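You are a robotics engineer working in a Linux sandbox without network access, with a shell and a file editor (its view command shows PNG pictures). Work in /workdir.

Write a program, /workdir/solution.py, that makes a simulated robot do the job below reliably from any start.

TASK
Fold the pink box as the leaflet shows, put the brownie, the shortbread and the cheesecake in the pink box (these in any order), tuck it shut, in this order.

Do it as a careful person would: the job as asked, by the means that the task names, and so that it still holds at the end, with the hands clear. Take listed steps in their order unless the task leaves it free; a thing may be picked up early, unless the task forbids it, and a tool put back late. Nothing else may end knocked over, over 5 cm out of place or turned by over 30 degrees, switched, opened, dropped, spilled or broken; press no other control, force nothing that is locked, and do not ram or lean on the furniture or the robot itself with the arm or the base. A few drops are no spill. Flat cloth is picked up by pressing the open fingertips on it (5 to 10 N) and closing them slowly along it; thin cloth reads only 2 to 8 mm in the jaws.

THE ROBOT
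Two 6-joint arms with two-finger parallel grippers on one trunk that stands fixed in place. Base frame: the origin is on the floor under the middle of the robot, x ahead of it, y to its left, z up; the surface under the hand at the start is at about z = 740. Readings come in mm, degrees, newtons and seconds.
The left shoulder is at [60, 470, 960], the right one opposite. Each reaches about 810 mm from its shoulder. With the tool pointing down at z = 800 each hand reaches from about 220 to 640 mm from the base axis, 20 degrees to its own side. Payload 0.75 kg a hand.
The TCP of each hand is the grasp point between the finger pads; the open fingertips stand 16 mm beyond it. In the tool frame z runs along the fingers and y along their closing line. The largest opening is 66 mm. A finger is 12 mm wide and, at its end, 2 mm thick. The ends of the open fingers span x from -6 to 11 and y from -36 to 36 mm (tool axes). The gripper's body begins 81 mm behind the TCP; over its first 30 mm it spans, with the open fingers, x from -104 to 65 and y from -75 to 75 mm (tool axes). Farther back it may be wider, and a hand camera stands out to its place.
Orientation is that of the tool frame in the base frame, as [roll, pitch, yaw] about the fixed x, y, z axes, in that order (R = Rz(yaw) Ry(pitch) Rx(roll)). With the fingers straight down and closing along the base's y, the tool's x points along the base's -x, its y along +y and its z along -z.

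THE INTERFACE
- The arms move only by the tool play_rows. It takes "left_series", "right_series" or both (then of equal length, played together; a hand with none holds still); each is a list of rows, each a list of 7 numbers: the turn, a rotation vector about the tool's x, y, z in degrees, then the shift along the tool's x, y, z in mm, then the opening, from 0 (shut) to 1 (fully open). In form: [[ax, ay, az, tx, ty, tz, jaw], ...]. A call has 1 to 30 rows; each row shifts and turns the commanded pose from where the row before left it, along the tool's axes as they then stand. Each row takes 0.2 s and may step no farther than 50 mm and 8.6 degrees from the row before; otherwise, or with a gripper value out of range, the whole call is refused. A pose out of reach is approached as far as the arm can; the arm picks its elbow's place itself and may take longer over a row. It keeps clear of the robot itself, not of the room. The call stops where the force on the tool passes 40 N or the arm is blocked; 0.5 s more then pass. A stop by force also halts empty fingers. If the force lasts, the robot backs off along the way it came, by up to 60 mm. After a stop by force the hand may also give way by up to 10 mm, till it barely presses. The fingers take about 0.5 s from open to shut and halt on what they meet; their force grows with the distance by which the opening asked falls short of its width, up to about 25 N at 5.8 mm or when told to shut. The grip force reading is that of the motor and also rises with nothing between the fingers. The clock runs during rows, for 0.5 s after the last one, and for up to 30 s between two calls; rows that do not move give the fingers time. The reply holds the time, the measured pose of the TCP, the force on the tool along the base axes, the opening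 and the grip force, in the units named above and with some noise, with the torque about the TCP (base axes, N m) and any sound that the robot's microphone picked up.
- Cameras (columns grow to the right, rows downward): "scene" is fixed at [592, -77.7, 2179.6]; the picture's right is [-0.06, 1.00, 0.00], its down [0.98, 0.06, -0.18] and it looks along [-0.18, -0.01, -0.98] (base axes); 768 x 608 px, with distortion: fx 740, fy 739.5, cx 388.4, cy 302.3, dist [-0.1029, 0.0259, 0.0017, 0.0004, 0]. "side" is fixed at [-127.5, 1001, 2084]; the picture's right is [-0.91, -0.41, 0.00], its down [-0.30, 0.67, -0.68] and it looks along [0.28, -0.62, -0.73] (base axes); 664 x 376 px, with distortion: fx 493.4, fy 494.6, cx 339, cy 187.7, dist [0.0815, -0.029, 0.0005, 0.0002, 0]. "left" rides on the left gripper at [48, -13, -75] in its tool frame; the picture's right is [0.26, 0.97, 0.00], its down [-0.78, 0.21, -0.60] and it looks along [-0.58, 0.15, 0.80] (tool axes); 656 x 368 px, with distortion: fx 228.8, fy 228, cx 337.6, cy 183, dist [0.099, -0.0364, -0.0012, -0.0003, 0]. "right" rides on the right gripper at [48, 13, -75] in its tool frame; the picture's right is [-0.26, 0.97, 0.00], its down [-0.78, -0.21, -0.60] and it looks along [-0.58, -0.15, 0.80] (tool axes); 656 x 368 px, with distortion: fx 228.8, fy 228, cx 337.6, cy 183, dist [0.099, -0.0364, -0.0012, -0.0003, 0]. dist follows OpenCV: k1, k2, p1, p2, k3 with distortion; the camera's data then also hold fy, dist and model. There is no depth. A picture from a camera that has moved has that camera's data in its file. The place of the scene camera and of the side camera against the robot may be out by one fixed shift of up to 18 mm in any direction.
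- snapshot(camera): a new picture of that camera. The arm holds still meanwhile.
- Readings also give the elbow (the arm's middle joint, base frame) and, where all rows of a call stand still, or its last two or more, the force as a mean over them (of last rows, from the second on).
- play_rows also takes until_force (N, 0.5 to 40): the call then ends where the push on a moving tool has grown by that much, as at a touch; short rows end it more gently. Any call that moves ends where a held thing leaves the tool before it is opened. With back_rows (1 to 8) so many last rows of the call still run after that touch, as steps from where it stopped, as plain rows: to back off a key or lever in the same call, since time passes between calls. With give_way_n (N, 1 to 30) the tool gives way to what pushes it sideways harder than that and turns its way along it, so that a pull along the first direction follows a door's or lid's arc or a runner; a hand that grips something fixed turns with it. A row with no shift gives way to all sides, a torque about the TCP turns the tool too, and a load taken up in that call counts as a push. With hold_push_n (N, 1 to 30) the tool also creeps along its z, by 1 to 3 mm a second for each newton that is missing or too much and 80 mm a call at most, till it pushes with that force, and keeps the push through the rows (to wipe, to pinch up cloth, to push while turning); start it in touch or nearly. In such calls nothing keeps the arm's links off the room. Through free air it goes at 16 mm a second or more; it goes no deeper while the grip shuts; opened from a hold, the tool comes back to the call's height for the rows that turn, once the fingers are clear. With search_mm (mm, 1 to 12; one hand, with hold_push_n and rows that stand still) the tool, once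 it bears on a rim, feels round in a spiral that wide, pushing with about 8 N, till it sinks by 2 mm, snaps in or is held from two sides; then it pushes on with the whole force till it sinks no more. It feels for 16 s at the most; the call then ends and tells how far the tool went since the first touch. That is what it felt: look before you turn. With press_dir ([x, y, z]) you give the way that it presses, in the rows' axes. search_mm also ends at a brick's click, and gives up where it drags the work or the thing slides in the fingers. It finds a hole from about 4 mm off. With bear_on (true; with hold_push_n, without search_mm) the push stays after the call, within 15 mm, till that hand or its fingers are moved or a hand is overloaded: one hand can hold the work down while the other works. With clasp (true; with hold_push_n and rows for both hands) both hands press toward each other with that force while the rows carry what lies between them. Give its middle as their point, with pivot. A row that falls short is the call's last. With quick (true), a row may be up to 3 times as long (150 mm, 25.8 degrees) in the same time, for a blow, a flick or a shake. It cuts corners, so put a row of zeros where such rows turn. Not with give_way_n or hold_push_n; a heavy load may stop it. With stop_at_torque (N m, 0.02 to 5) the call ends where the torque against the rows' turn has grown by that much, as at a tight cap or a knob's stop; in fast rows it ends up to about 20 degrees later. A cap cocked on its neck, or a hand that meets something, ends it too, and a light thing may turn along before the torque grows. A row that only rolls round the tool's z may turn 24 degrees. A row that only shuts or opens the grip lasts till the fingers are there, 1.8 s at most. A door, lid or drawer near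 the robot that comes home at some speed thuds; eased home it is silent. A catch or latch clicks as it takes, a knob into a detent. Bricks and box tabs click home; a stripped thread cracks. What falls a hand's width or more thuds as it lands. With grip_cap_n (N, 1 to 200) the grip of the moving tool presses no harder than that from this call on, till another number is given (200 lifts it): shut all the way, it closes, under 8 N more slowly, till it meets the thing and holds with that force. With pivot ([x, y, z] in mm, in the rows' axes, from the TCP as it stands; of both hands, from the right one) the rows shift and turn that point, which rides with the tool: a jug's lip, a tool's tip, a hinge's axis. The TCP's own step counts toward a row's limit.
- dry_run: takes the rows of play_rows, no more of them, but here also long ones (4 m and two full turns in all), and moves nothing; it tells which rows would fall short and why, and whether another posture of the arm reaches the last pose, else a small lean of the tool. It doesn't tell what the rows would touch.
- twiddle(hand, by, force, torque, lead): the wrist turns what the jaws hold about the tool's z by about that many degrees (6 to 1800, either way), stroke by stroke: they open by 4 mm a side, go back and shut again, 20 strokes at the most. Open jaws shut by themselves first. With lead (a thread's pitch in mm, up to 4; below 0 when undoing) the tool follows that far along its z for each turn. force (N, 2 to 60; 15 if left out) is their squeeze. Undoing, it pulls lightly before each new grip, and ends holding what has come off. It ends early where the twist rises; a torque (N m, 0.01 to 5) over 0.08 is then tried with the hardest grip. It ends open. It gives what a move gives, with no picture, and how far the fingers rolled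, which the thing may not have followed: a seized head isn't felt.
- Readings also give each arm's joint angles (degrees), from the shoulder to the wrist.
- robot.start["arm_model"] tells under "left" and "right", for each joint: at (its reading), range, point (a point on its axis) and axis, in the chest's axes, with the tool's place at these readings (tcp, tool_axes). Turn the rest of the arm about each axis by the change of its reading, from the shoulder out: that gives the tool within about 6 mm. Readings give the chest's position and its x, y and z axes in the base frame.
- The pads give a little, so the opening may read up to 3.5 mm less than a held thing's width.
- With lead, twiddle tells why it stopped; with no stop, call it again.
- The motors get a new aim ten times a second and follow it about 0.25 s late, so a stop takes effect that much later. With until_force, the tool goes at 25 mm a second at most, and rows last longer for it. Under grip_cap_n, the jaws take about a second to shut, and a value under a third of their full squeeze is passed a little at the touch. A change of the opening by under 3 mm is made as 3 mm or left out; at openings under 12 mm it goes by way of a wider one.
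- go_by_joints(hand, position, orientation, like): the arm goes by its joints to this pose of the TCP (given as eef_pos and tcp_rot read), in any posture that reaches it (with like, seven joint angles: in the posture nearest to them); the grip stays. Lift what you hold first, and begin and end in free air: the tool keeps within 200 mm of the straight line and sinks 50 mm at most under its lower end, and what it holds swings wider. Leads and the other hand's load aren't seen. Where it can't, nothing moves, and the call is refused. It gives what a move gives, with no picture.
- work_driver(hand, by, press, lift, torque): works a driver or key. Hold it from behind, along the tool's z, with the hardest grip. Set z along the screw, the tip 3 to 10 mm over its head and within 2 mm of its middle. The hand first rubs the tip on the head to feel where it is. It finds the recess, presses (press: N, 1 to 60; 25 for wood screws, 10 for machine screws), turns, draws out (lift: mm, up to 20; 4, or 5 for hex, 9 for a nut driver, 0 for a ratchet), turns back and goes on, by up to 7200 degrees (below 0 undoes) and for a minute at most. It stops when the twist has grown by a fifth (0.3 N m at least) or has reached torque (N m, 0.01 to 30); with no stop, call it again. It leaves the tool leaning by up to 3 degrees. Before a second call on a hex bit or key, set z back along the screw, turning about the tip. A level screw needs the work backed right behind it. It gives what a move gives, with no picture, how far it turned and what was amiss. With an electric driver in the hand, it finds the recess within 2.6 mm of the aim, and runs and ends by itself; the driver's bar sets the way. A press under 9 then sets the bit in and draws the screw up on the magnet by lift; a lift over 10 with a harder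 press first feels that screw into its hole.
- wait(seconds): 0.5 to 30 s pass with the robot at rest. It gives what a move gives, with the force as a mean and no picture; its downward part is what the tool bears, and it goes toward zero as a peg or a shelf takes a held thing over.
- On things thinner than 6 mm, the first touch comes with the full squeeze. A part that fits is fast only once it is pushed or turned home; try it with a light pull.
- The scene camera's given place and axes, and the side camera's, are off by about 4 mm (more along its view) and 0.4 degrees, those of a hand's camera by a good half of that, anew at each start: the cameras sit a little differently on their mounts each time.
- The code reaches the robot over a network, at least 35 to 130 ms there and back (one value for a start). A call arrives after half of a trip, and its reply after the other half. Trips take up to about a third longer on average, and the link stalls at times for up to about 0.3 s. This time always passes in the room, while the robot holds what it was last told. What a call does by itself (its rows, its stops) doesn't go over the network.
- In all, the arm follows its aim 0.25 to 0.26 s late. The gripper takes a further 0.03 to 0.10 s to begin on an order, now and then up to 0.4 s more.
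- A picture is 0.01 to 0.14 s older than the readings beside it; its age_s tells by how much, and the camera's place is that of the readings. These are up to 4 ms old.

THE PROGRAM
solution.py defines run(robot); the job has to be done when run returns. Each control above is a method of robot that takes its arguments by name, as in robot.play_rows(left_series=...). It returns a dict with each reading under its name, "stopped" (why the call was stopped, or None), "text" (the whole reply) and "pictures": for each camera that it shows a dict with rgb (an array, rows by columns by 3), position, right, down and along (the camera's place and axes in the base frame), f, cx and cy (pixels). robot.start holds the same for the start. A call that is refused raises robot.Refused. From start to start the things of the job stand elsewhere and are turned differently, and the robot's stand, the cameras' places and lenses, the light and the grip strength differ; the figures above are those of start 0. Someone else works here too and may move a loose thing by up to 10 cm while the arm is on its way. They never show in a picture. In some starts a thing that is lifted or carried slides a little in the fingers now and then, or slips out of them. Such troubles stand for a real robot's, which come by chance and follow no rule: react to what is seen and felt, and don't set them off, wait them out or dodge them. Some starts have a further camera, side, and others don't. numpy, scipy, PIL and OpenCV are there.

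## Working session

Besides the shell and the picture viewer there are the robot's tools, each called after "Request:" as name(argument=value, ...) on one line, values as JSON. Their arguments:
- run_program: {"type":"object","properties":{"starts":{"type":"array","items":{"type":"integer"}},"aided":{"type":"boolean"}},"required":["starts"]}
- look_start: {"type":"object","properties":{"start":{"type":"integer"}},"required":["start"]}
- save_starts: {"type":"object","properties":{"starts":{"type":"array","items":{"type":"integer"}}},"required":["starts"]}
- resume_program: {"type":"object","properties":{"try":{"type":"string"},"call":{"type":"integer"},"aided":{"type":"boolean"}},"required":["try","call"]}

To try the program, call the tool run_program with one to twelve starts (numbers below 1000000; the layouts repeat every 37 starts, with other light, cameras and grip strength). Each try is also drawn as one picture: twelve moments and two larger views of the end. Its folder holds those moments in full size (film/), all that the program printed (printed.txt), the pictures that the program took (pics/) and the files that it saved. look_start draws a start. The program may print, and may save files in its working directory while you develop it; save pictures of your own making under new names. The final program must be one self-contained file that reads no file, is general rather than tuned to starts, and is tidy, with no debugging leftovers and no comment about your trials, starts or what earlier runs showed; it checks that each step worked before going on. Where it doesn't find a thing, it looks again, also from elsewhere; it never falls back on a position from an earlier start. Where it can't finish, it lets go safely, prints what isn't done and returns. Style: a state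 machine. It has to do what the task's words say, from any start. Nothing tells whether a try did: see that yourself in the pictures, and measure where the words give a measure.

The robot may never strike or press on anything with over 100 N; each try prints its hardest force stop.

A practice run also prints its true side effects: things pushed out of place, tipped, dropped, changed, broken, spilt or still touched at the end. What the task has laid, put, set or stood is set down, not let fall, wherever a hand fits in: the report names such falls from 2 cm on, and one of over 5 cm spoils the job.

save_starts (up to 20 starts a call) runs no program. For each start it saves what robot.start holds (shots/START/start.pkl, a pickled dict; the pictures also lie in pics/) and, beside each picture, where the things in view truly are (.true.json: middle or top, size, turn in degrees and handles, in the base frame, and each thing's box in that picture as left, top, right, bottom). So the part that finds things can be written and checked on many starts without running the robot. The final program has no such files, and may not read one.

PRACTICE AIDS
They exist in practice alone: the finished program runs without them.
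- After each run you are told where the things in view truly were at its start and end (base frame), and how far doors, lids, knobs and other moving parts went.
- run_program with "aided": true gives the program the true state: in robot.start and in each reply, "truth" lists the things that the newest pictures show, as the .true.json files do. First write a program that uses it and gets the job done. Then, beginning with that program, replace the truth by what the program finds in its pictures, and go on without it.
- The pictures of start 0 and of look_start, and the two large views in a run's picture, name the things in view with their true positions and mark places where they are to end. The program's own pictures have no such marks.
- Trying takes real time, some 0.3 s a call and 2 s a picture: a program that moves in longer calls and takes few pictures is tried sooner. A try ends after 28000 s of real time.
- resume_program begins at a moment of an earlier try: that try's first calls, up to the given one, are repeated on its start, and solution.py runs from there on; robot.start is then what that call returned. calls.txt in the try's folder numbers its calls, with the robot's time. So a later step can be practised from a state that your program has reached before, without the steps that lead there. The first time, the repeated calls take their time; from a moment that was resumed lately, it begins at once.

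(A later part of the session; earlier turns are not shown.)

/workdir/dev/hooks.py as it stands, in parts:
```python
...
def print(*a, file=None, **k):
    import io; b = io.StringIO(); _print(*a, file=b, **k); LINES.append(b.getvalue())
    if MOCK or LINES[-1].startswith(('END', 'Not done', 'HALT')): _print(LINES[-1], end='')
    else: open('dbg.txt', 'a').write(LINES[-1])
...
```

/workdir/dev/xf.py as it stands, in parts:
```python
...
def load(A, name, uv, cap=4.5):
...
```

Request:
run_program(starts=[69,70,71,72,73,136,102,78,87,91,116,117], aided=true)

```text
start 69: the program ran to its end; ended at 2658 s after 1080 calls; force stops 0; side effects: none; picture: runs/102_start69/film.png
truly, at the start (base frame, mm): pink box middle [426.0, -125.0, 741.0], turned 178.0 degrees; brownie middle [652.0, 94.0, 751.0], turned 30.0 degrees; pink box inside top [426.0, -127.0, 743.0], turned 178.0 degrees; shortbread middle [329.0, 158.0, 749.0], turned -36.0 degrees; cheesecake middle [460.0, 125.0, 751.0], turned -5.0 degrees; pink box right side middle [309.0, -121.0, 741.0], turned to 0.0 degrees (shut 90.0, open 0.0); pink box right back ear middle [305.0, -243.0, 741.0], turned to 0.0 degrees (shut 90.0, open 0.0); pink box right front ear middle [313.0, 1.0, 741.0], turned to -0.0 degrees (shut 90.0, open 0.0); pink box inner wall middle [432.0, 54.0, 741.0], turned to 0.0 degrees (shut 90.0, open 0.0); pink box wall top middle [431.0, 26.0, 741.0], turned to -0.0 degrees (shut 90.0, open 0.0); pink box front wall middle [430.0, -3.0, 741.0], turned to -0.0 degrees (shut 90.0, open 0.0); pink box back wall middle [422.0, -247.0, 741.0], turned to -0.0 degrees (shut 90.0, open 0.0); pink box right lid wing middle [310.0, -364.0, 741.0], turned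 to 0.0 degrees (shut 90.0, open 0.0); pink box left side middle [543.0, -129.0, 741.0], turned to 0.0 degrees (shut 90.0, open 0.0); pink box left front ear middle [547.0, -7.0, 741.0], turned to -0.0 degrees (shut 90.0, open 0.0); pink box lid middle [417.0, -364.0, 741.0], turned to 0.0 degrees (shut 90.0, open 0.0)
truly, at the end (base frame, mm): pink box middle [362.0, 17.0, 741.0], turned 178.0 degrees; brownie middle [354.0, -15.0, 754.0], turned 88.0 degrees; pink box inside top [362.0, 15.0, 743.0], turned 178.0 degrees; shortbread middle [327.0, 52.0, 752.0], turned -2.0 degrees; cheesecake middle [402.0, 49.0, 754.0], turned 178.0 degrees; pink box wall top middle [365.0, 110.0, 793.0], turned to 81.2 degrees (shut 90.0, open 0.0); pink box right front ear middle [302.0, 112.0, 768.0], turned to 89.6 degrees (shut 90.0, open 0.0)
truly, parts that move: pink box right side turns from 90 (shut) to 0 (open) degrees: 0 at the start, 0 to 137.7 on the way, 89 at the end; pink box right back ear turns from 90 (shut) to 0 (open) degrees: 0 at the start, -4.8 to 150.7 on the way, 89.6 at the end; pink box right front ear turns from 90 (shut) to 0 (open) degrees: -0 at the start, -4.6 to 139.8 on the way, 89.6 at the end; pink box inner wall turns from 90 (shut) to 0 (open) degrees: 0 at the start, -0.3 to 125.3 on the way, 97.9 at the end; pink box wall top turns from 90 (shut) to 0 (open) degrees: -0 at the start, -0 to 82.4 on the way, 81.2 at the end; pink box front wall turns from 90 (shut) to 0 (open) degrees: -0 at the start, -0.2 to 90.5 on the way, 89.5 at the end; pink box back wall turns from 90 (shut) to 0 (open) degrees: -0 at the start, -2.1 to 90.5 on the way, 89.9 at the end; pink box right lid wing turns from 90 (shut) to 0 (open) degrees: 0 at the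 start, 0 to 160.4 on the way, 95.7 at the end
END None troubles 0 visits 1 1 4 1 6 4 3 2 2 2 5 3 5 3 6 3 2 3 3 2 2 3 calls 1080 sim 2658 real 1368 cpu 100

start 70: the program ran to its end; ended at 2509 s after 994 calls; force stops 0; side effects: none; picture: runs/102_start70/film.png
truly, at the start (base frame, mm): pink box middle [285.0, -184.0, 741.0], turned 174.0 degrees; brownie middle [327.0, 240.0, 751.0], turned -19.0 degrees; pink box inside top [285.0, -186.0, 743.0], turned 174.0 degrees; shortbread middle [477.0, 39.0, 749.0], turned 110.0 degrees; cheesecake middle [372.0, 153.0, 751.0], turned -141.0 degrees; pink box left side middle [402.0, -197.0, 741.0], turned to 0.0 degrees (shut 90.0, open 0.0); pink box left back ear middle [389.0, -318.0, 741.0], turned to 0.0 degrees (shut 90.0, open 0.0); pink box inner wall middle [305.0, -6.0, 741.0], turned to 0.0 degrees (shut 90.0, open 0.0); pink box back wall middle [272.0, -306.0, 741.0], turned to -0.0 degrees (shut 90.0, open 0.0); pink box left front ear middle [415.0, -75.0, 741.0], turned to -0.0 degrees (shut 90.0, open 0.0); pink box front wall middle [299.0, -63.0, 741.0], turned to -0.0 degrees (shut 90.0, open 0.0); pink box wall top middle [302.0, -34.0, 741.0], turned to -0.0 degrees (shut 90.0, open 0.0); pink box right side middle [169.0, -172.0, 741.0], turned to 0.0 degrees (shut 90.0, open 0.0); pink box left lid wing middle [366.0, -437.0, 741.0], turned to 0.0 degrees (shut 90.0, open 0.0); pink box lid middle [259.0, -422.0, 741.0], turned to 0.0 degrees (shut 90.0, open 0.0); pink box right front ear middle [182.0, -50.0, 741.0], turned to -0.0 degrees (shut 90.0, open 0.0)
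truly, at the end (base frame, mm): pink box middle [364.0, 17.0, 741.0], turned 179.0 degrees; brownie middle [357.0, -15.0, 754.0], turned -2.0 degrees; pink box inside top [364.0, 15.0, 743.0], turned 179.0 degrees; shortbread middle [326.0, 52.0, 752.0], turned 179.0 degrees; cheesecake middle [402.0, 50.0, 754.0], turned -2.0 degrees; pink box wall top middle [366.0, 110.0, 793.0], turned to 80.1 degrees (shut 90.0, open 0.0); pink box front wall middle [366.0, 114.0, 767.0], turned to 89.5 degrees (shut 90.0, open 0.0); pink box inner wall middle [366.0, 107.0, 769.0], turned to 99.0 degrees (shut 90.0, open 0.0); pink box lid flap middle [366.0, 103.0, 772.0], turned to 90.5 degrees (shut 90.0, open 0.0)
truly, parts that move: pink box left side turns from 90 (shut) to 0 (open) degrees: 0 at the start, 0 to 137 on the way, 89.2 at the end; pink box left back ear turns from 90 (shut) to 0 (open) degrees: 0 at the start, -3.6 to 151.4 on the way, 89.6 at the end; pink box inner wall turns from 90 (shut) to 0 (open) degrees: 0 at the start, 0 to 126.3 on the way, 99 at the end; pink box back wall turns from 90 (shut) to 0 (open) degrees: -0 at the start, -1.4 to 90.5 on the way, 90.1 at the end; pink box left front ear turns from 90 (shut) to 0 (open) degrees: -0 at the start, -3.5 to 141.5 on the way, 89.6 at the end; pink box front wall turns from 90 (shut) to 0 (open) degrees: -0 at the start, -0.2 to 90.6 on the way, 89.5 at the end; pink box wall top turns from 90 (shut) to 0 (open) degrees: -0 at the start, -0 to 81.3 on the way, 80.1 at the end; pink box right side turns from 90 (shut) to 0 (open) degrees: 0 at the start, 0 to 137.5 on the way, 89.2 at the end
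END None troubles 0 visits 1 1 3 1 5 4 3 2 2 2 4 3 6 3 5 3 2 3 3 2 2 3 calls 994 sim 2509 real 1243 cpu 99

start 71: the program ran to its end; ended at 2601 s after 1048 calls; force stops 0; side effects: none; picture: runs/102_start71/film.png
truly, at the start (base frame, mm): pink box middle [461.0, -94.0, 741.0], turned -180.0 degrees; brownie middle [587.0, 171.0, 751.0], turned -53.0 degrees; pink box inside top [461.0, -96.0, 743.0], turned -180.0 degrees; shortbread middle [490.0, 300.0, 749.0], turned 40.0 degrees; cheesecake middle [321.0, 182.0, 751.0], turned -92.0 degrees; pink box right side middle [344.0, -94.0, 741.0], turned to 0.0 degrees (shut 90.0, open 0.0); pink box right back ear middle [344.0, -216.0, 741.0], turned to 0.0 degrees (shut 90.0, open 0.0); pink box right front ear middle [344.0, 28.0, 741.0], turned to -0.0 degrees (shut 90.0, open 0.0); pink box back wall middle [461.0, -216.0, 741.0], turned to -0.0 degrees (shut 90.0, open 0.0); pink box front wall middle [461.0, 28.0, 741.0], turned to -0.0 degrees (shut 90.0, open 0.0); pink box inner wall middle [460.0, 86.0, 741.0], turned to 0.0 degrees (shut 90.0, open 0.0); pink box wall top middle [460.0, 57.0, 741.0], turned to -0.0 degrees (shut 90.0, open 0.0); pink box right lid wing middle [355.0, -337.0, 741.0], turned to 0.0 degrees (shut 90.0, open 0.0); pink box left side middle [578.0, -93.0, 741.0], turned to 0.0 degrees (shut 90.0, open 0.0); pink box lid middle [462.0, -333.0, 741.0], turned to 0.0 degrees (shut 90.0, open 0.0); pink box left back ear middle [578.0, -215.0, 741.0], turned to 0.0 degrees (shut 90.0, open 0.0)
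truly, at the end (base frame, mm): pink box middle [365.0, 25.0, 741.0], turned 179.0 degrees; brownie middle [356.0, -5.0, 754.0], turned -2.0 degrees; pink box inside top [365.0, 24.0, 743.0], turned 179.0 degrees; shortbread middle [327.0, 62.0, 752.0], turned 178.0 degrees; cheesecake middle [407.0, 58.0, 754.0], turned -2.0 degrees; pink box wall top middle [368.0, 119.0, 793.0], turned to 78.6 degrees (shut 90.0, open 0.0); pink box right front ear middle [305.0, 120.0, 767.0], turned to 89.6 degrees (shut 90.0, open 0.0); pink box front wall middle [368.0, 122.0, 767.0], turned to 89.6 degrees (shut 90.0, open 0.0); pink box inner wall middle [368.0, 115.0, 769.0], turned to 100.5 degrees (shut 90.0, open 0.0); pink box lid flap middle [368.0, 112.0, 772.0], turned to 90.4 degrees (shut 90.0, open 0.0)
truly, parts that move: pink box right side turns from 90 (shut) to 0 (open) degrees: 0 at the start, 0 to 137.4 on the way, 89.2 at the end; pink box right back ear turns from 90 (shut) to 0 (open) degrees: 0 at the start, -4.2 to 154.1 on the way, 89.6 at the end; pink box right front ear turns from 90 (shut) to 0 (open) degrees: -0 at the start, -4.1 to 140.1 on the way, 89.6 at the end; pink box back wall turns from 90 (shut) to 0 (open) degrees: -0 at the start, -0.7 to 90.5 on the way, 90 at the end; pink box front wall turns from 90 (shut) to 0 (open) degrees: -0 at the start, -0.2 to 90.5 on the way, 89.6 at the end; pink box inner wall turns from 90 (shut) to 0 (open) degrees: 0 at the start, 0 to 124.7 on the way, 100.5 at the end; pink box wall top turns from 90 (shut) to 0 (open) degrees: -0 at the start, -0 to 79.9 on the way, 78.6 at the end; pink box right lid wing turns from 90 (shut) to 0 (open) degrees: 0 at the start, 0 to 158.2 on the way, 94.4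 at the end
END None troubles 0 visits 1 1 3 1 5 4 3 2 2 2 4 3 6 3 5 3 2 3 3 2 2 4 calls 1048 sim 2601 real 1467 cpu 134

start 72: the program ran to its end; ended at 2774 s after 1132 calls; force stops 0; side effects: none; picture: runs/102_start72/film.png
truly, at the start (base frame, mm): pink box middle [446.0, -186.0, 741.0], turned 158.0 degrees; brownie middle [505.0, 262.0, 751.0], turned 131.0 degrees; pink box inside top [446.0, -187.0, 743.0], turned 158.0 degrees; shortbread middle [372.0, 154.0, 749.0], turned 130.0 degrees; cheesecake middle [593.0, 102.0, 751.0], turned -157.0 degrees; pink box right side middle [338.0, -141.0, 741.0], turned to 0.0 degrees (shut 90.0, open 0.0); pink box right back ear middle [292.0, -254.0, 741.0], turned to 0.0 degrees (shut 90.0, open 0.0); pink box back wall middle [400.0, -299.0, 741.0], turned to -0.0 degrees (shut 90.0, open 0.0); pink box right front ear middle [385.0, -28.0, 741.0], turned to -0.0 degrees (shut 90.0, open 0.0); pink box front wall middle [493.0, -72.0, 741.0], turned to -0.0 degrees (shut 90.0, open 0.0); pink box wall top middle [504.0, -46.0, 741.0], turned to -0.0 degrees (shut 90.0, open 0.0); pink box left side middle [555.0, -230.0, 741.0], turned to -0.0 degrees (shut 90.0, open 0.0); pink box inner wall middle [514.0, -19.0, 741.0], turned to -0.0 degrees (shut 90.0, open 0.0); pink box left back ear middle [509.0, -343.0, 741.0], turned to 0.0 degrees (shut 90.0, open 0.0); pink box left front ear middle [601.0, -117.0, 741.0], turned to -0.0 degrees (shut 90.0, open 0.0); pink box right lid wing middle [255.0, -370.0, 741.0], turned to 0.0 degrees (shut 90.0, open 0.0)
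truly, at the end (base frame, mm): pink box middle [366.0, 15.0, 741.0], turned 178.0 degrees; brownie middle [356.0, -14.0, 754.0], turned 178.0 degrees; pink box inside top [366.0, 13.0, 743.0], turned 178.0 degrees; shortbread middle [328.0, 49.0, 752.0], turned 178.0 degrees; cheesecake middle [401.0, 49.0, 754.0], turned -2.0 degrees; pink box wall top middle [368.0, 109.0, 793.0], turned to 80.0 degrees (shut 90.0, open 0.0); pink box right front ear middle [306.0, 110.0, 767.0], turned to 89.6 degrees (shut 90.0, open 0.0)
truly, parts that move: pink box right side turns from 90 (shut) to 0 (open) degrees: 0 at the start, 0 to 138 on the way, 89.2 at the end; pink box right back ear turns from 90 (shut) to 0 (open) degrees: 0 at the start, -5.1 to 152.8 on the way, 89.7 at the end; pink box back wall turns from 90 (shut) to 0 (open) degrees: -0 at the start, -0.9 to 90.5 on the way, 90.1 at the end; pink box right front ear turns from 90 (shut) to 0 (open) degrees: -0 at the start, -5 to 139.9 on the way, 89.6 at the end; pink box front wall turns from 90 (shut) to 0 (open) degrees: -0 at the start, -0.2 to 90.6 on the way, 89.5 at the end; pink box wall top turns from 90 (shut) to 0 (open) degrees: -0 at the start, -0 to 81.3 on the way, 80 at the end; pink box left side turns from 90 (shut) to 0 (open) degrees: -0 at the start, -0 to 134.2 on the way, 89.2 at the end; pink box inner wall turns from 90 (shut) to 0 (open) degrees: -0 at the start, -0 to 122.3 on the way, 99 at the end
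END None troubles 0 visits 1 1 3 4 6 4 3 2 2 2 5 3 6 3 5 3 2 3 3 2 2 5 calls 1132 sim 2774 real 1537 cpu 146

start 73: the program ran to its end; ended at 2802 s after 1128 calls; force stops 0; side effects: none; picture: runs/102_start73/film.png
truly, at the start (base frame, mm): pink box middle [412.0, -78.0, 741.0], turned 148.0 degrees; brownie middle [319.0, 272.0, 751.0], turned -142.0 degrees; pink box inside top [411.0, -79.0, 743.0], turned 148.0 degrees; shortbread middle [341.0, 172.0, 749.0], turned -22.0 degrees; cheesecake middle [563.0, 176.0, 751.0], turned 35.0 degrees; pink box back wall middle [347.0, -182.0, 741.0], turned to -0.0 degrees (shut 90.0, open 0.0); pink box right side middle [312.0, -16.0, 741.0], turned to 0.0 degrees (shut 90.0, open 0.0); pink box right back ear middle [248.0, -120.0, 741.0], turned to 0.0 degrees (shut 90.0, open 0.0); pink box left side middle [511.0, -140.0, 741.0], turned to -0.0 degrees (shut 90.0, open 0.0); pink box left back ear middle [447.0, -243.0, 741.0], turned to 0.0 degrees (shut 90.0, open 0.0); pink box front wall middle [476.0, 26.0, 741.0], turned to -0.0 degrees (shut 90.0, open 0.0); pink box lid middle [285.0, -281.0, 741.0], turned to -0.0 degrees (shut 90.0, open 0.0); pink box right front ear middle [377.0, 88.0, 741.0], turned to -0.0 degrees (shut 90.0, open 0.0); pink box right lid wing middle [193.0, -228.0, 741.0], turned to 0.0 degrees (shut 90.0, open 0.0); pink box wall top middle [491.0, 51.0, 741.0], turned to -0.0 degrees (shut 90.0, open 0.0); pink box inner wall middle [506.0, 75.0, 741.0], turned to -0.0 degrees (shut 90.0, open 0.0)
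truly, at the end (base frame, mm): pink box middle [372.0, 18.0, 741.0], turned 179.0 degrees; brownie middle [367.0, -15.0, 754.0], turned -92.0 degrees; pink box inside top [372.0, 16.0, 743.0], turned 179.0 degrees; shortbread middle [336.0, 52.0, 752.0], turned 178.0 degrees; cheesecake middle [414.0, 50.0, 754.0], turned 178.0 degrees; pink box wall top middle [375.0, 111.0, 793.0], turned to 79.9 degrees (shut 90.0, open 0.0)
truly, parts that move: pink box back wall turns from 90 (shut) to 0 (open) degrees: -0 at the start, -1.1 to 90.5 on the way, 90.2 at the end; pink box right side turns from 90 (shut) to 0 (open) degrees: 0 at the start, 0 to 137.7 on the way, 89.1 at the end; pink box right back ear turns from 90 (shut) to 0 (open) degrees: 0 at the start, -4.8 to 150.4 on the way, 89.7 at the end; pink box left side turns from 90 (shut) to 0 (open) degrees: -0 at the start, -0 to 137.1 on the way, 89.1 at the end; pink box left back ear turns from 90 (shut) to 0 (open) degrees: 0 at the start, -3.8 to 153.2 on the way, 89.7 at the end; pink box front wall turns from 90 (shut) to 0 (open) degrees: -0 at the start, -0.2 to 90.6 on the way, 89.5 at the end; pink box lid turns from 90 (shut) to 0 (open) degrees: -0 at the start, -1.7 to 89.4 on the way, 89.4 at the end; pink box right front ear turns from 90 (shut) to 0 (open) degrees: -0 at the start, -4.6 to 137.4 on the way, 89.6 at the end
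END None troubles 0 visits 1 1 3 4 5 4 3 2 2 2 4 3 6 3 6 3 2 3 3 2 2 3 calls 1128 sim 2802 real 1494 cpu 132

start 136: the program ran to its end; ended at 2670 s after 1099 calls; force stops 0; side effects: none; picture: runs/102_start136/film.png
truly, at the start (base frame, mm): pink box middle [302.0, -167.0, 741.0], turned 164.0 degrees; brownie middle [599.0, 83.0, 751.0], turned -151.0 degrees; pink box inside top [301.0, -168.0, 743.0], turned 164.0 degrees; shortbread middle [319.0, 153.0, 749.0], turned 51.0 degrees; cheesecake middle [409.0, 167.0, 751.0], turned 46.0 degrees; pink box left side middle [414.0, -200.0, 741.0], turned to 0.0 degrees (shut 90.0, open 0.0); pink box left front ear middle [448.0, -82.0, 741.0], turned to -0.0 degrees (shut 90.0, open 0.0); pink box left back ear middle [380.0, -316.0, 741.0], turned to 0.0 degrees (shut 90.0, open 0.0); pink box front wall middle [336.0, -49.0, 741.0], turned to -0.0 degrees (shut 90.0, open 0.0); pink box back wall middle [267.0, -284.0, 741.0], turned to -0.0 degrees (shut 90.0, open 0.0); pink box wall top middle [344.0, -22.0, 741.0], turned to -0.0 degrees (shut 90.0, open 0.0); pink box right side middle [189.0, -134.0, 741.0], turned to 0.0 degrees (shut 90.0, open 0.0); pink box inner wall middle [352.0, 6.0, 741.0], turned to 0.0 degrees (shut 90.0, open 0.0); pink box right front ear middle [224.0, -16.0, 741.0], turned to -0.0 degrees (shut 90.0, open 0.0); pink box left lid wing middle [336.0, -430.0, 741.0], turned to 0.0 degrees (shut 90.0, open 0.0); pink box lid middle [234.0, -396.0, 741.0], turned to 0.0 degrees (shut 90.0, open 0.0)
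truly, at the end (base frame, mm): pink box middle [372.0, 18.0, 741.0], turned 179.0 degrees; brownie middle [365.0, -14.0, 754.0], turned -91.0 degrees; pink box inside top [372.0, 17.0, 743.0], turned 179.0 degrees; shortbread middle [339.0, 53.0, 752.0], turned 179.0 degrees; cheesecake middle [414.0, 48.0, 754.0], turned 179.0 degrees; brass vane wheel middle [574.0, 680.0, 805.0], turned -90.0 degrees; pink box wall top middle [374.0, 112.0, 793.0], turned to 80.1 degrees (shut 90.0, open 0.0); pink box right front ear middle [312.0, 113.0, 767.0], turned to 89.6 degrees (shut 90.0, open 0.0); pink box front wall middle [374.0, 115.0, 767.0], turned to 89.5 degrees (shut 90.0, open 0.0)
truly, parts that move: pink box left side turns from 90 (shut) to 0 (open) degrees: 0 at the start, 0 to 138.6 on the way, 89.2 at the end; pink box left front ear turns from 90 (shut) to 0 (open) degrees: -0 at the start, -5.9 to 135.1 on the way, 89.6 at the end; pink box left back ear turns from 90 (shut) to 0 (open) degrees: 0 at the start, -6.1 to 153.7 on the way, 90 at the end; pink box front wall turns from 90 (shut) to 0 (open) degrees: -0 at the start, -0.2 to 90.6 on the way, 89.5 at the end; pink box back wall turns from 90 (shut) to 0 (open) degrees: -0 at the start, -1 to 90.5 on the way, 89.5 at the end; pink box wall top turns from 90 (shut) to 0 (open) degrees: -0 at the start, -0 to 81.1 on the way, 80.1 at the end; pink box right side turns from 90 (shut) to 0 (open) degrees: 0 at the start, 0 to 137.2 on the way, 89.2 at the end; pink box inner wall turns from 90 (shut) to 0 (open) degrees: 0 at the start, 0 to 125 on the way, 99 at the end
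END None troubles 1 visits 1 1 5 4 4 4 3 2 2 2 4 3 5 3 5 3 2 3 3 2 2 4 calls 1099 sim 2670 real 1495 cpu 146

start 102: the program ran to its end; ended at 2502 s after 1046 calls; force stops 0; side effects: none; picture: runs/102_start102/film.png
truly, at the start (base frame, mm): pink box middle [391.0, -136.0, 741.0], turned 173.0 degrees; brownie middle [310.0, 288.0, 751.0], turned 165.0 degrees; pink box inside top [391.0, -138.0, 743.0], turned 173.0 degrees; shortbread middle [572.0, 90.0, 749.0], turned 61.0 degrees; cheesecake middle [412.0, 207.0, 751.0], turned -18.0 degrees; pink box right side middle [275.0, -122.0, 741.0], turned to 0.0 degrees (shut 90.0, open 0.0); pink box front wall middle [406.0, -15.0, 741.0], turned to -0.0 degrees (shut 90.0, open 0.0); pink box right front ear middle [290.0, 0.0, 741.0], turned to -0.0 degrees (shut 90.0, open 0.0); pink box wall top middle [410.0, 14.0, 741.0], turned to -0.0 degrees (shut 90.0, open 0.0); pink box inner wall middle [413.0, 42.0, 741.0], turned to 0.0 degrees (shut 90.0, open 0.0); pink box left side middle [507.0, -151.0, 741.0], turned to 0.0 degrees (shut 90.0, open 0.0); pink box left front ear middle [522.0, -29.0, 741.0], turned to -0.0 degrees (shut 90.0, open 0.0); pink box back wall middle [376.0, -258.0, 741.0], turned to -0.0 degrees (shut 90.0, open 0.0); pink box right back ear middle [260.0, -243.0, 741.0], turned to 0.0 degrees (shut 90.0, open 0.0); pink box left back ear middle [492.0, -272.0, 741.0], turned to 0.0 degrees (shut 90.0, open 0.0); pink box lid middle [361.0, -374.0, 741.0], turned to 0.0 degrees (shut 90.0, open 0.0)
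truly, at the end (base frame, mm): pink box middle [367.0, 19.0, 741.0], turned 179.0 degrees; brownie middle [361.0, -13.0, 754.0], turned 179.0 degrees; pink box inside top [367.0, 18.0, 743.0], turned 179.0 degrees; shortbread middle [330.0, 54.0, 752.0], turned 178.0 degrees; cheesecake middle [409.0, 51.0, 754.0], turned -1.0 degrees; brass vane wheel middle [574.0, 730.0, 805.0], turned -90.0 degrees; pink box wall top middle [369.0, 113.0, 793.0], turned to 79.5 degrees (shut 90.0, open 0.0); pink box right front ear middle [307.0, 114.0, 767.0], turned to 89.6 degrees (shut 90.0, open 0.0); pink box front wall middle [369.0, 116.0, 767.0], turned to 89.5 degrees (shut 90.0, open 0.0)
truly, parts that move: pink box right side turns from 90 (shut) to 0 (open) degrees: 0 at the start, 0 to 137 on the way, 89.1 at the end; pink box front wall turns from 90 (shut) to 0 (open) degrees: -0 at the start, -0.2 to 90.5 on the way, 89.5 at the end; pink box right front ear turns from 90 (shut) to 0 (open) degrees: -0 at the start, -3.4 to 138.4 on the way, 89.6 at the end; pink box wall top turns from 90 (shut) to 0 (open) degrees: -0 at the start, -0 to 80.7 on the way, 79.5 at the end; pink box inner wall turns from 90 (shut) to 0 (open) degrees: 0 at the start, 0 to 126.8 on the way, 99.5 at the end; pink box left side turns from 90 (shut) to 0 (open) degrees: 0 at the start, 0 to 138.3 on the way, 89.3 at the end; pink box left front ear turns from 90 (shut) to 0 (open) degrees: -0 at the start, -5.5 to 141.2 on the way, 89.6 at the end; pink box back wall turns from 90 (shut) to 0 (open) degrees: -0 at the start, -0.8 to 90.5 on the way, 90 at the end
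END None troubles 0 visits 1 1 3 2 5 4 3 2 2 2 4 3 6 3 5 3 2 3 3 2 2 3 calls 1046 sim 2502 real 1349 cpu 103

start 78: the program ran to its end; ended at 2843 s after 1120 calls; force stops 0; side effects: none; picture: runs/102_start78/film.png
truly, at the start (base frame, mm): pink box middle [390.0, -278.0, 741.0], turned 154.0 degrees; brownie middle [319.0, 41.0, 751.0], turned -158.0 degrees; pink box inside top [390.0, -279.0, 743.0], turned 154.0 degrees; shortbread middle [480.0, -10.0, 749.0], turned -171.0 degrees; cheesecake middle [427.0, 67.0, 751.0], turned 89.0 degrees; pink box back wall middle [336.0, -387.0, 741.0], turned to -0.0 degrees (shut 90.0, open 0.0); pink box right side middle [285.0, -226.0, 741.0], turned to 0.0 degrees (shut 90.0, open 0.0); pink box left side middle [495.0, -330.0, 741.0], turned to 0.0 degrees (shut 90.0, open 0.0); pink box right back ear middle [231.0, -335.0, 741.0], turned to 0.0 degrees (shut 90.0, open 0.0); pink box front wall middle [445.0, -168.0, 741.0], turned to -0.0 degrees (shut 90.0, open 0.0); pink box left back ear middle [441.0, -439.0, 741.0], turned to 0.0 degrees (shut 90.0, open 0.0); pink box wall top middle [457.0, -142.0, 741.0], turned to -0.0 degrees (shut 90.0, open 0.0); pink box right front ear middle [340.0, -116.0, 741.0], turned to -0.0 degrees (shut 90.0, open 0.0); pink box left front ear middle [550.0, -220.0, 741.0], turned to -0.0 degrees (shut 90.0, open 0.0); pink box inner wall middle [470.0, -117.0, 741.0], turned to 0.0 degrees (shut 90.0, open 0.0); pink box lid middle [284.0, -492.0, 741.0], turned to 0.0 degrees (shut 90.0, open 0.0)
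truly, at the end (base frame, mm): pink box middle [372.0, 21.0, 741.0], turned 180.0 degrees; brownie middle [364.0, -8.0, 754.0], turned -90.0 degrees; pink box inside top [372.0, 20.0, 743.0], turned 180.0 degrees; shortbread middle [335.0, 57.0, 752.0], turned 0.0 degrees; cheesecake middle [410.0, 55.0, 754.0], turned 179.0 degrees; brass vane wheel middle [574.0, 630.0, 805.0], turned -90.0 degrees; steel bell bracket middle [459.0, 750.0, 779.0], turned -90.0 degrees; chime parts board middle [536.0, 685.0, 786.0], turned -90.0 degrees; pink box wall top middle [372.0, 115.0, 793.0], turned to 80.3 degrees (shut 90.0, open 0.0); pink box right front ear middle [310.0, 115.0, 767.0], turned to 89.6 degrees (shut 90.0, open 0.0); pink box front wall middle [372.0, 118.0, 767.0], turned to 89.5 degrees (shut 90.0, open 0.0)
truly, parts that move: pink box back wall turns from 90 (shut) to 0 (open) degrees: -0 at the start, -0.8 to 90.5 on the way, 87 at the end; pink box right side turns from 90 (shut) to 0 (open) degrees: 0 at the start, 0 to 137.7 on the way, 89.3 at the end; pink box left side turns from 90 (shut) to 0 (open) degrees: 0 at the start, 0 to 137.8 on the way, 89.3 at the end; pink box right back ear turns from 90 (shut) to 0 (open) degrees: 0 at the start, -4.7 to 154.7 on the way, 89.4 at the end; pink box front wall turns from 90 (shut) to 0 (open) degrees: -0 at the start, -0.4 to 90.6 on the way, 89.5 at the end; pink box left back ear turns from 90 (shut) to 0 (open) degrees: 0 at the start, -4.9 to 154.9 on the way, 89.4 at the end; pink box wall top turns from 90 (shut) to 0 (open) degrees: -0 at the start, -0.5 to 81.4 on the way, 80.3 at the end; pink box right front ear turns from 90 (shut) to 0 (open) degrees: -0 at the start, -4.5 to 138.2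 on the way, 89.6 at the end
END None troubles 0 visits 1 1 4 4 5 4 3 2 2 2 5 3 6 3 5 3 2 3 3 2 2 4 calls 1120 sim 2843 real 1535 cpu 140

start 87: the program ran to its end; ended at 2573 s after 1068 calls; force stops 0; side effects: none; picture: runs/102_start87/film.png
truly, at the start (base frame, mm): pink box middle [459.0, -42.0, 741.0], turned 170.0 degrees; brownie middle [465.0, 293.0, 751.0], turned 30.0 degrees; pink box inside top [459.0, -44.0, 743.0], turned 170.0 degrees; shortbread middle [652.0, 140.0, 749.0], turned 83.0 degrees; cheesecake middle [331.0, 176.0, 751.0], turned 175.0 degrees; pink box right back ear middle [322.0, -141.0, 741.0], turned to 0.0 degrees (shut 90.0, open 0.0); pink box right side middle [344.0, -21.0, 741.0], turned to 0.0 degrees (shut 90.0, open 0.0); pink box back wall middle [437.0, -162.0, 741.0], turned to -0.0 degrees (shut 90.0, open 0.0); pink box inner wall middle [492.0, 134.0, 741.0], turned to 0.0 degrees (shut 90.0, open 0.0); pink box wall top middle [487.0, 106.0, 741.0], turned to -0.0 degrees (shut 90.0, open 0.0); pink box right lid wing middle [310.0, -261.0, 741.0], turned to 0.0 degrees (shut 90.0, open 0.0); pink box right front ear middle [367.0, 99.0, 741.0], turned to -0.0 degrees (shut 90.0, open 0.0); pink box front wall middle [482.0, 78.0, 741.0], turned to -0.0 degrees (shut 90.0, open 0.0); pink box lid middle [416.0, -278.0, 741.0], turned to 0.0 degrees (shut 90.0, open 0.0); pink box left back ear middle [552.0, -183.0, 741.0], turned to 0.0 degrees (shut 90.0, open 0.0); pink box left side middle [575.0, -64.0, 741.0], turned to 0.0 degrees (shut 90.0, open 0.0)
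truly, at the end (base frame, mm): pink box middle [365.0, 25.0, 741.0], turned -179.0 degrees; brownie middle [359.0, -3.0, 754.0], turned 90.0 degrees; pink box inside top [365.0, 23.0, 743.0], turned -179.0 degrees; shortbread middle [327.0, 60.0, 752.0], turned 180.0 degrees; cheesecake middle [406.0, 59.0, 754.0], turned 0.0 degrees; pink box wall top middle [364.0, 118.0, 793.0], turned to 78.5 degrees (shut 90.0, open 0.0); pink box right front ear middle [302.0, 118.0, 768.0], turned to 89.6 degrees (shut 90.0, open 0.0)
truly, parts that move: pink box right back ear turns from 90 (shut) to 0 (open) degrees: 0 at the start, -0.5 to 153 on the way, 89.6 at the end; pink box right side turns from 90 (shut) to 0 (open) degrees: 0 at the start, 0 to 133.6 on the way, 89 at the end; pink box back wall turns from 90 (shut) to 0 (open) degrees: -0 at the start, -1.1 to 90.5 on the way, 89.6 at the end; pink box inner wall turns from 90 (shut) to 0 (open) degrees: 0 at the start, 0 to 122 on the way, 100.5 at the end; pink box wall top turns from 90 (shut) to 0 (open) degrees: -0 at the start, -0 to 79.6 on the way, 78.5 at the end; pink box right lid wing turns from 90 (shut) to 0 (open) degrees: 0 at the start, 0 to 154.9 on the way, 91.6 at the end; pink box right front ear turns from 90 (shut) to 0 (open) degrees: -0 at the start, -0.2 to 141.6 on the way, 89.6 at the end; pink box front wall turns from 90 (shut) to 0 (open) degrees: -0 at the start, -0.2 to 91.2 on the way, 89.6 at the end
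END None troubles 0 visits 1 1 4 3 4 4 3 2 2 2 5 3 6 3 5 3 2 3 3 2 2 3 calls 1068 sim 2573 real 1352 cpu 107

start 91: the program ran to its end; ended at 2753 s after 1126 calls; force stops 1, the hardest at 40 N; side effects: none; picture: runs/102_start91/film.png
truly, at the start (base frame, mm): pink box middle [436.0, -129.0, 741.0], turned 143.0 degrees; brownie middle [329.0, 134.0, 751.0], turned -77.0 degrees; pink box inside top [435.0, -131.0, 743.0], turned 143.0 degrees; shortbread middle [440.0, 207.0, 749.0], turned -77.0 degrees; cheesecake middle [616.0, 141.0, 751.0], turned -109.0 degrees; pink box right front ear middle [416.0, 39.0, 741.0], turned to -0.0 degrees (shut 90.0, open 0.0); pink box right back ear middle [269.0, -157.0, 741.0], turned to 0.0 degrees (shut 90.0, open 0.0); pink box right side middle [342.0, -59.0, 741.0], turned to 0.0 degrees (shut 90.0, open 0.0); pink box back wall middle [363.0, -227.0, 741.0], turned to -0.0 degrees (shut 90.0, open 0.0); pink box right lid wing middle [205.0, -260.0, 741.0], turned to 0.0 degrees (shut 90.0, open 0.0); pink box lid middle [293.0, -321.0, 741.0], turned to 0.0 degrees (shut 90.0, open 0.0); pink box wall top middle [527.0, -8.0, 741.0], turned to -0.0 degrees (shut 90.0, open 0.0); pink box front wall middle [509.0, -32.0, 741.0], turned to -0.0 degrees (shut 90.0, open 0.0); pink box inner wall middle [544.0, 14.0, 741.0], turned to -0.0 degrees (shut 90.0, open 0.0); pink box left back ear middle [457.0, -297.0, 741.0], turned to 0.0 degrees (shut 90.0, open 0.0); pink box left side middle [530.0, -200.0, 741.0], turned to 0.0 degrees (shut 90.0, open 0.0)
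truly, at the end (base frame, mm): pink box middle [366.0, 21.0, 741.0], turned 178.0 degrees; brownie middle [359.0, -12.0, 754.0], turned -2.0 degrees; pink box inside top [365.0, 19.0, 743.0], turned 178.0 degrees; shortbread middle [329.0, 56.0, 752.0], turned -3.0 degrees; cheesecake middle [405.0, 53.0, 754.0], turned -2.0 degrees; pink box wall top middle [368.0, 114.0, 793.0], turned to 77.9 degrees (shut 90.0, open 0.0); pink box right front ear middle [306.0, 116.0, 767.0], turned to 89.6 degrees (shut 90.0, open 0.0)
truly, parts that move: pink box right front ear turns from 90 (shut) to 0 (open) degrees: -0 at the start, -1 to 139 on the way, 89.6 at the end; pink box right back ear turns from 90 (shut) to 0 (open) degrees: 0 at the start, -0.1 to 151.2 on the way, 89.6 at the end; pink box right side turns from 90 (shut) to 0 (open) degrees: 0 at the start, 0 to 132.9 on the way, 89.1 at the end; pink box back wall turns from 90 (shut) to 0 (open) degrees: -0 at the start, -0.9 to 90.5 on the way, 89.5 at the end; pink box right lid wing turns from 90 (shut) to 0 (open) degrees: 0 at the start, 0 to 160.8 on the way, 95.8 at the end; pink box lid turns from 90 (shut) to 0 (open) degrees: 0 at the start, -1.7 to 89.6 on the way, 89.6 at the end; pink box wall top turns from 90 (shut) to 0 (open) degrees: -0 at the start, -0 to 80.2 on the way, 77.9 at the end; pink box front wall turns from 90 (shut) to 0 (open) degrees: -0 at the start, -0.5 to 90.8 on the way, 89.6 at the end
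END None troubles 1 visits 1 1 4 4 5 4 3 2 2 2 5 3 5 3 5 3 2 3 3 2 2 3 calls 1126 sim 2753 real 1423 cpu 102

start 116: the program ran to its end; ended at 2574 s after 1071 calls; force stops 0; side effects: none; picture: runs/102_start116/film.png
truly, at the start (base frame, mm): pink box middle [378.0, -94.0, 741.0], turned -175.0 degrees; brownie middle [416.0, 212.0, 751.0], turned -138.0 degrees; pink box inside top [378.0, -96.0, 743.0], turned -175.0 degrees; shortbread middle [358.0, 323.0, 749.0], turned 161.0 degrees; cheesecake middle [648.0, 286.0, 751.0], turned -109.0 degrees; pink box right side middle [262.0, -104.0, 741.0], turned to 0.0 degrees (shut 90.0, open 0.0); pink box right front ear middle [251.0, 18.0, 741.0], turned to -0.0 degrees (shut 90.0, open 0.0); pink box front wall middle [368.0, 28.0, 741.0], turned to -0.0 degrees (shut 90.0, open 0.0); pink box wall top middle [365.0, 56.0, 741.0], turned to -0.0 degrees (shut 90.0, open 0.0); pink box inner wall middle [363.0, 85.0, 741.0], turned to 0.0 degrees (shut 90.0, open 0.0); pink box right back ear middle [272.0, -226.0, 741.0], turned to 0.0 degrees (shut 90.0, open 0.0); pink box back wall middle [389.0, -216.0, 741.0], turned to -0.0 degrees (shut 90.0, open 0.0); pink box left side middle [495.0, -84.0, 741.0], turned to 0.0 degrees (shut 90.0, open 0.0); pink box left front ear middle [484.0, 38.0, 741.0], turned to -0.0 degrees (shut 90.0, open 0.0); pink box left back ear middle [506.0, -205.0, 741.0], turned to 0.0 degrees (shut 90.0, open 0.0); pink box right lid wing middle [293.0, -345.0, 741.0], turned to 0.0 degrees (shut 90.0, open 0.0)
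truly, at the end (base frame, mm): pink box middle [366.0, 18.0, 741.0], turned 178.0 degrees; brownie middle [357.0, -11.0, 754.0], turned -92.0 degrees; pink box inside top [366.0, 16.0, 743.0], turned 178.0 degrees; shortbread middle [332.0, 55.0, 752.0], turned 178.0 degrees; cheesecake middle [405.0, 52.0, 754.0], turned -3.0 degrees; pink box wall top middle [369.0, 112.0, 793.0], turned to 79.9 degrees (shut 90.0, open 0.0); pink box right front ear middle [307.0, 114.0, 767.0], turned to 89.6 degrees (shut 90.0, open 0.0)
truly, parts that move: pink box right side turns from 90 (shut) to 0 (open) degrees: 0 at the start, 0 to 138.8 on the way, 89.1 at the end; pink box right front ear turns from 90 (shut) to 0 (open) degrees: -0 at the start, -6.2 to 140.5 on the way, 89.6 at the end; pink box front wall turns from 90 (shut) to 0 (open) degrees: -0 at the start, -0.9 to 91.4 on the way, 89.5 at the end; pink box wall top turns from 90 (shut) to 0 (open) degrees: -0 at the start, -0.8 to 81.1 on the way, 79.9 at the end; pink box inner wall turns from 90 (shut) to 0 (open) degrees: 0 at the start, 0 to 125.2 on the way, 99.1 at the end; pink box right back ear turns from 90 (shut) to 0 (open) degrees: 0 at the start, -6.4 to 151.6 on the way, 89.6 at the end; pink box back wall turns from 90 (shut) to 0 (open) degrees: -0 at the start, -1 to 90.5 on the way, 90 at the end; pink box left side turns from 90 (shut) to 0 (open) degrees: 0 at the start, 0 to 133.2 on the way, 89.1 at the end
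END None troubles 0 visits 1 1 2 1 6 4 3 2 2 2 5 3 6 5 5 3 2 3 3 2 2 3 calls 1071 sim 2574 real 1353 cpu 100

start 117: the program ran to its end; ended at 3042 s after 1237 calls; force stops 0; side effects: none; picture: runs/102_start117/film.png
truly, at the start (base frame, mm): pink box middle [341.0, -159.0, 741.0], turned -169.0 degrees; brownie middle [320.0, 125.0, 751.0], turned 178.0 degrees; pink box inside top [341.0, -161.0, 743.0], turned -169.0 degrees; shortbread middle [396.0, 205.0, 749.0], turned 170.0 degrees; cheesecake middle [626.0, 87.0, 751.0], turned -130.0 degrees; pink box left side middle [455.0, -136.0, 741.0], turned to 0.0 degrees (shut 90.0, open 0.0); pink box back wall middle [365.0, -279.0, 741.0], turned to -0.0 degrees (shut 90.0, open 0.0); pink box front wall middle [316.0, -40.0, 741.0], turned to -0.0 degrees (shut 90.0, open 0.0); pink box left back ear middle [480.0, -256.0, 741.0], turned to 0.0 degrees (shut 90.0, open 0.0); pink box left front ear middle [431.0, -16.0, 741.0], turned to -0.0 degrees (shut 90.0, open 0.0); pink box right side middle [226.0, -183.0, 741.0], turned to 0.0 degrees (shut 90.0, open 0.0); pink box wall top middle [311.0, -11.0, 741.0], turned to -0.0 degrees (shut 90.0, open 0.0); pink box inner wall middle [305.0, 17.0, 741.0], turned to 0.0 degrees (shut 90.0, open 0.0); pink box right back ear middle [250.0, -302.0, 741.0], turned to 0.0 degrees (shut 90.0, open 0.0); pink box right front ear middle [202.0, -63.0, 741.0], turned to -0.0 degrees (shut 90.0, open 0.0); pink box lid middle [388.0, -394.0, 741.0], turned to 0.0 degrees (shut 90.0, open 0.0)
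truly, at the end (base frame, mm): pink box middle [371.0, 16.0, 741.0], turned 178.0 degrees; brownie middle [362.0, -16.0, 754.0], turned -92.0 degrees; pink box inside top [371.0, 14.0, 743.0], turned 178.0 degrees; shortbread middle [333.0, 51.0, 752.0], turned 178.0 degrees; cheesecake middle [409.0, 48.0, 754.0], turned -2.0 degrees; pink box wall top middle [374.0, 109.0, 793.0], turned to 79.2 degrees (shut 90.0, open 0.0); brass vane wheel middle [624.0, 680.0, 805.0], turned -90.0 degrees; pink box front wall middle [374.0, 113.0, 767.0], turned to 89.6 degrees (shut 90.0, open 0.0)
truly, parts that move: pink box left side turns from 90 (shut) to 0 (open) degrees: 0 at the start, 0 to 138.4 on the way, 89.6 at the end; pink box back wall turns from 90 (shut) to 0 (open) degrees: -0 at the start, -1.9 to 90.5 on the way, 87.6 at the end; pink box front wall turns from 90 (shut) to 0 (open) degrees: -0 at the start, -0.6 to 90.6 on the way, 89.6 at the end; pink box left back ear turns from 90 (shut) to 0 (open) degrees: 0 at the start, -5.8 to 157.8 on the way, 89.4 at the end; pink box left front ear turns from 90 (shut) to 0 (open) degrees: -0 at the start, -5.6 to 140 on the way, 89.6 at the end; pink box right side turns from 90 (shut) to 0 (open) degrees: 0 at the start, 0 to 138.2 on the way, 89.4 at the end; pink box wall top turns from 90 (shut) to 0 (open) degrees: -0 at the start, -0 to 80.4 on the way, 79.2 at the end; pink box inner wall turns from 90 (shut) to 0 (open) degrees: 0 at the start, 0 to 124.1 on the way, 99.9 at the end
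END None troubles 1 visits 1 1 4 4 6 4 3 2 2 2 6 3 6 3 5 3 2 3 4 2 2 5 calls 1237 sim 3042 real 1551 cpu 149
```

```bash
cd /workdir; for d in runs/102_start*; do echo $d; grep -h '^Trouble' $d/dbg.txt | cut -c9-95; tail -2 $d/dbg.txt | head -1 | cut -c1-200; done; python3 - <<'EOF'
import pickle,glob
for f in sorted(glob.glob('/workdir/runs/102_start*/log.pkl')):
    L=[r for r in pickle.load(open(f,'rb')) if r['kind']=='look']
    A=L[-1]['angles']; print(f.split('/')[-2], {k:round(A[k],1) for k in ('back','lid','flap','far wing','near wing','rim','inner','front')})
EOF
```

```text
runs/102_start102
    look 1045 flap [371.  22.  89.] BW=91 LID=88 FL=92 
runs/102_start116
    look 1070 flap [365.  18.  88.] BW=89 LID=89 FL=91 
runs/102_start117
(put in the cheesecake): the cheesecake is no longer there
    look 1236 flap [371.  19.  88.] FL=86 
runs/102_start136
(set the cakes aside): the brownie slipped out of the fingers
    look 1098 flap [370.  21.  89.] LID=90 FL=90 
runs/102_start69
    look 1079 flap [367.  20.  88.] BW=89 LID=87 FL=92 
runs/102_start70
    look 993 flap [369.  17.  89.] BW=90 LID=90 FL=90 
runs/102_start71
    look 1047 flap [364.  26.  89.] LID=90 FL=90 
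runs/102_start72
    look 1131 flap [368.  16.  89.] FL=90 
runs/102_start73
    look 1127 flap [369.  19.  89.] BW=90 LID=89 FL=91 
runs/102_start78
    look 1119 flap [369.  21.  90.] LID=92 FL=87 
runs/102_start87
    look 1067 flap [370.  15.  91.] BW=90 LID=87 FL=92 ERR [ 1.6 -1.8 -1.3]  q0.94/192
runs/102_start91
(raise the far wing): stopped in row 4 (right hand): the force on the tool passed its l
    look 1125 flap [367.  21.  88.] BW=89 LID=90 FL=90 
102_start102 {'back': np.float64(90.7), 'lid': 88.3, 'flap': 91.6, 'far wing': 92.9, 'near wing': 93.9, 'rim': 79.5, 'inner': 99.5, 'front': 89.5}
102_start116 {'back': np.float64(89.5), 'lid': 88.8, 'flap': 91.2, 'far wing': 94.3, 'near wing': 89.9, 'rim': 79.9, 'inner': 99.1, 'front': 89.5}
102_start117 {'back': 87.6, 'lid': 93.4, 'flap': 86.4, 'far wing': 95.4, 'near wing': 90.7, 'rim': 79.2, 'inner': 99.9, 'front': 89.6}
102_start136 {'back': np.float64(89.5), 'lid': 90.3, 'flap': 89.8, 'far wing': 95.5, 'near wing': 93.5, 'rim': 80.1, 'inner': 99.0, 'front': 89.5}
102_start69 {'back': np.float64(89.5), 'lid': 87.3, 'flap': 92.3, 'far wing': 95.0, 'near wing': 95.7, 'rim': 81.2, 'inner': 97.9, 'front': 89.5}
102_start70 {'back': 90.1, 'lid': 89.7, 'flap': 90.5, 'far wing': 93.6, 'near wing': 93.2, 'rim': 80.1, 'inner': 99.0, 'front': 89.5}
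102_start71 {'back': np.float64(90.7), 'lid': 89.8, 'flap': 90.4, 'far wing': 95.7, 'near wing': 94.4, 'rim': 78.6, 'inner': 100.5, 'front': 89.6}
102_start72 {'back': np.float64(90.6), 'lid': 90.5, 'flap': 89.8, 'far wing': 95.9, 'near wing': 93.3, 'rim': 80.0, 'inner': 99.0, 'front': 89.5}
102_start73 {'back': np.float64(89.5), 'lid': 89.4, 'flap': 90.8, 'far wing': 92.4, 'near wing': 94.1, 'rim': 79.9, 'inner': 99.2, 'front': 89.5}
102_start78 {'back': np.float64(88.4), 'lid': 92.5, 'flap': 87.2, 'far wing': 94.1, 'near wing': 93.2, 'rim': 80.3, 'inner': 98.8, 'front': 89.5}
102_start87 {'back': np.float64(89.5), 'lid': 87.4, 'flap': 92.0, 'far wing': 92.1, 'near wing': 91.6, 'rim': 78.5, 'inner': 100.5, 'front': 89.6}
102_start91 {'back': np.float64(89.5), 'lid': 89.6, 'flap': 90.4, 'far wing': 96.1, 'near wing': 95.8, 'rim': 77.9, 'inner': 101.1, 'front': 89.6}
```

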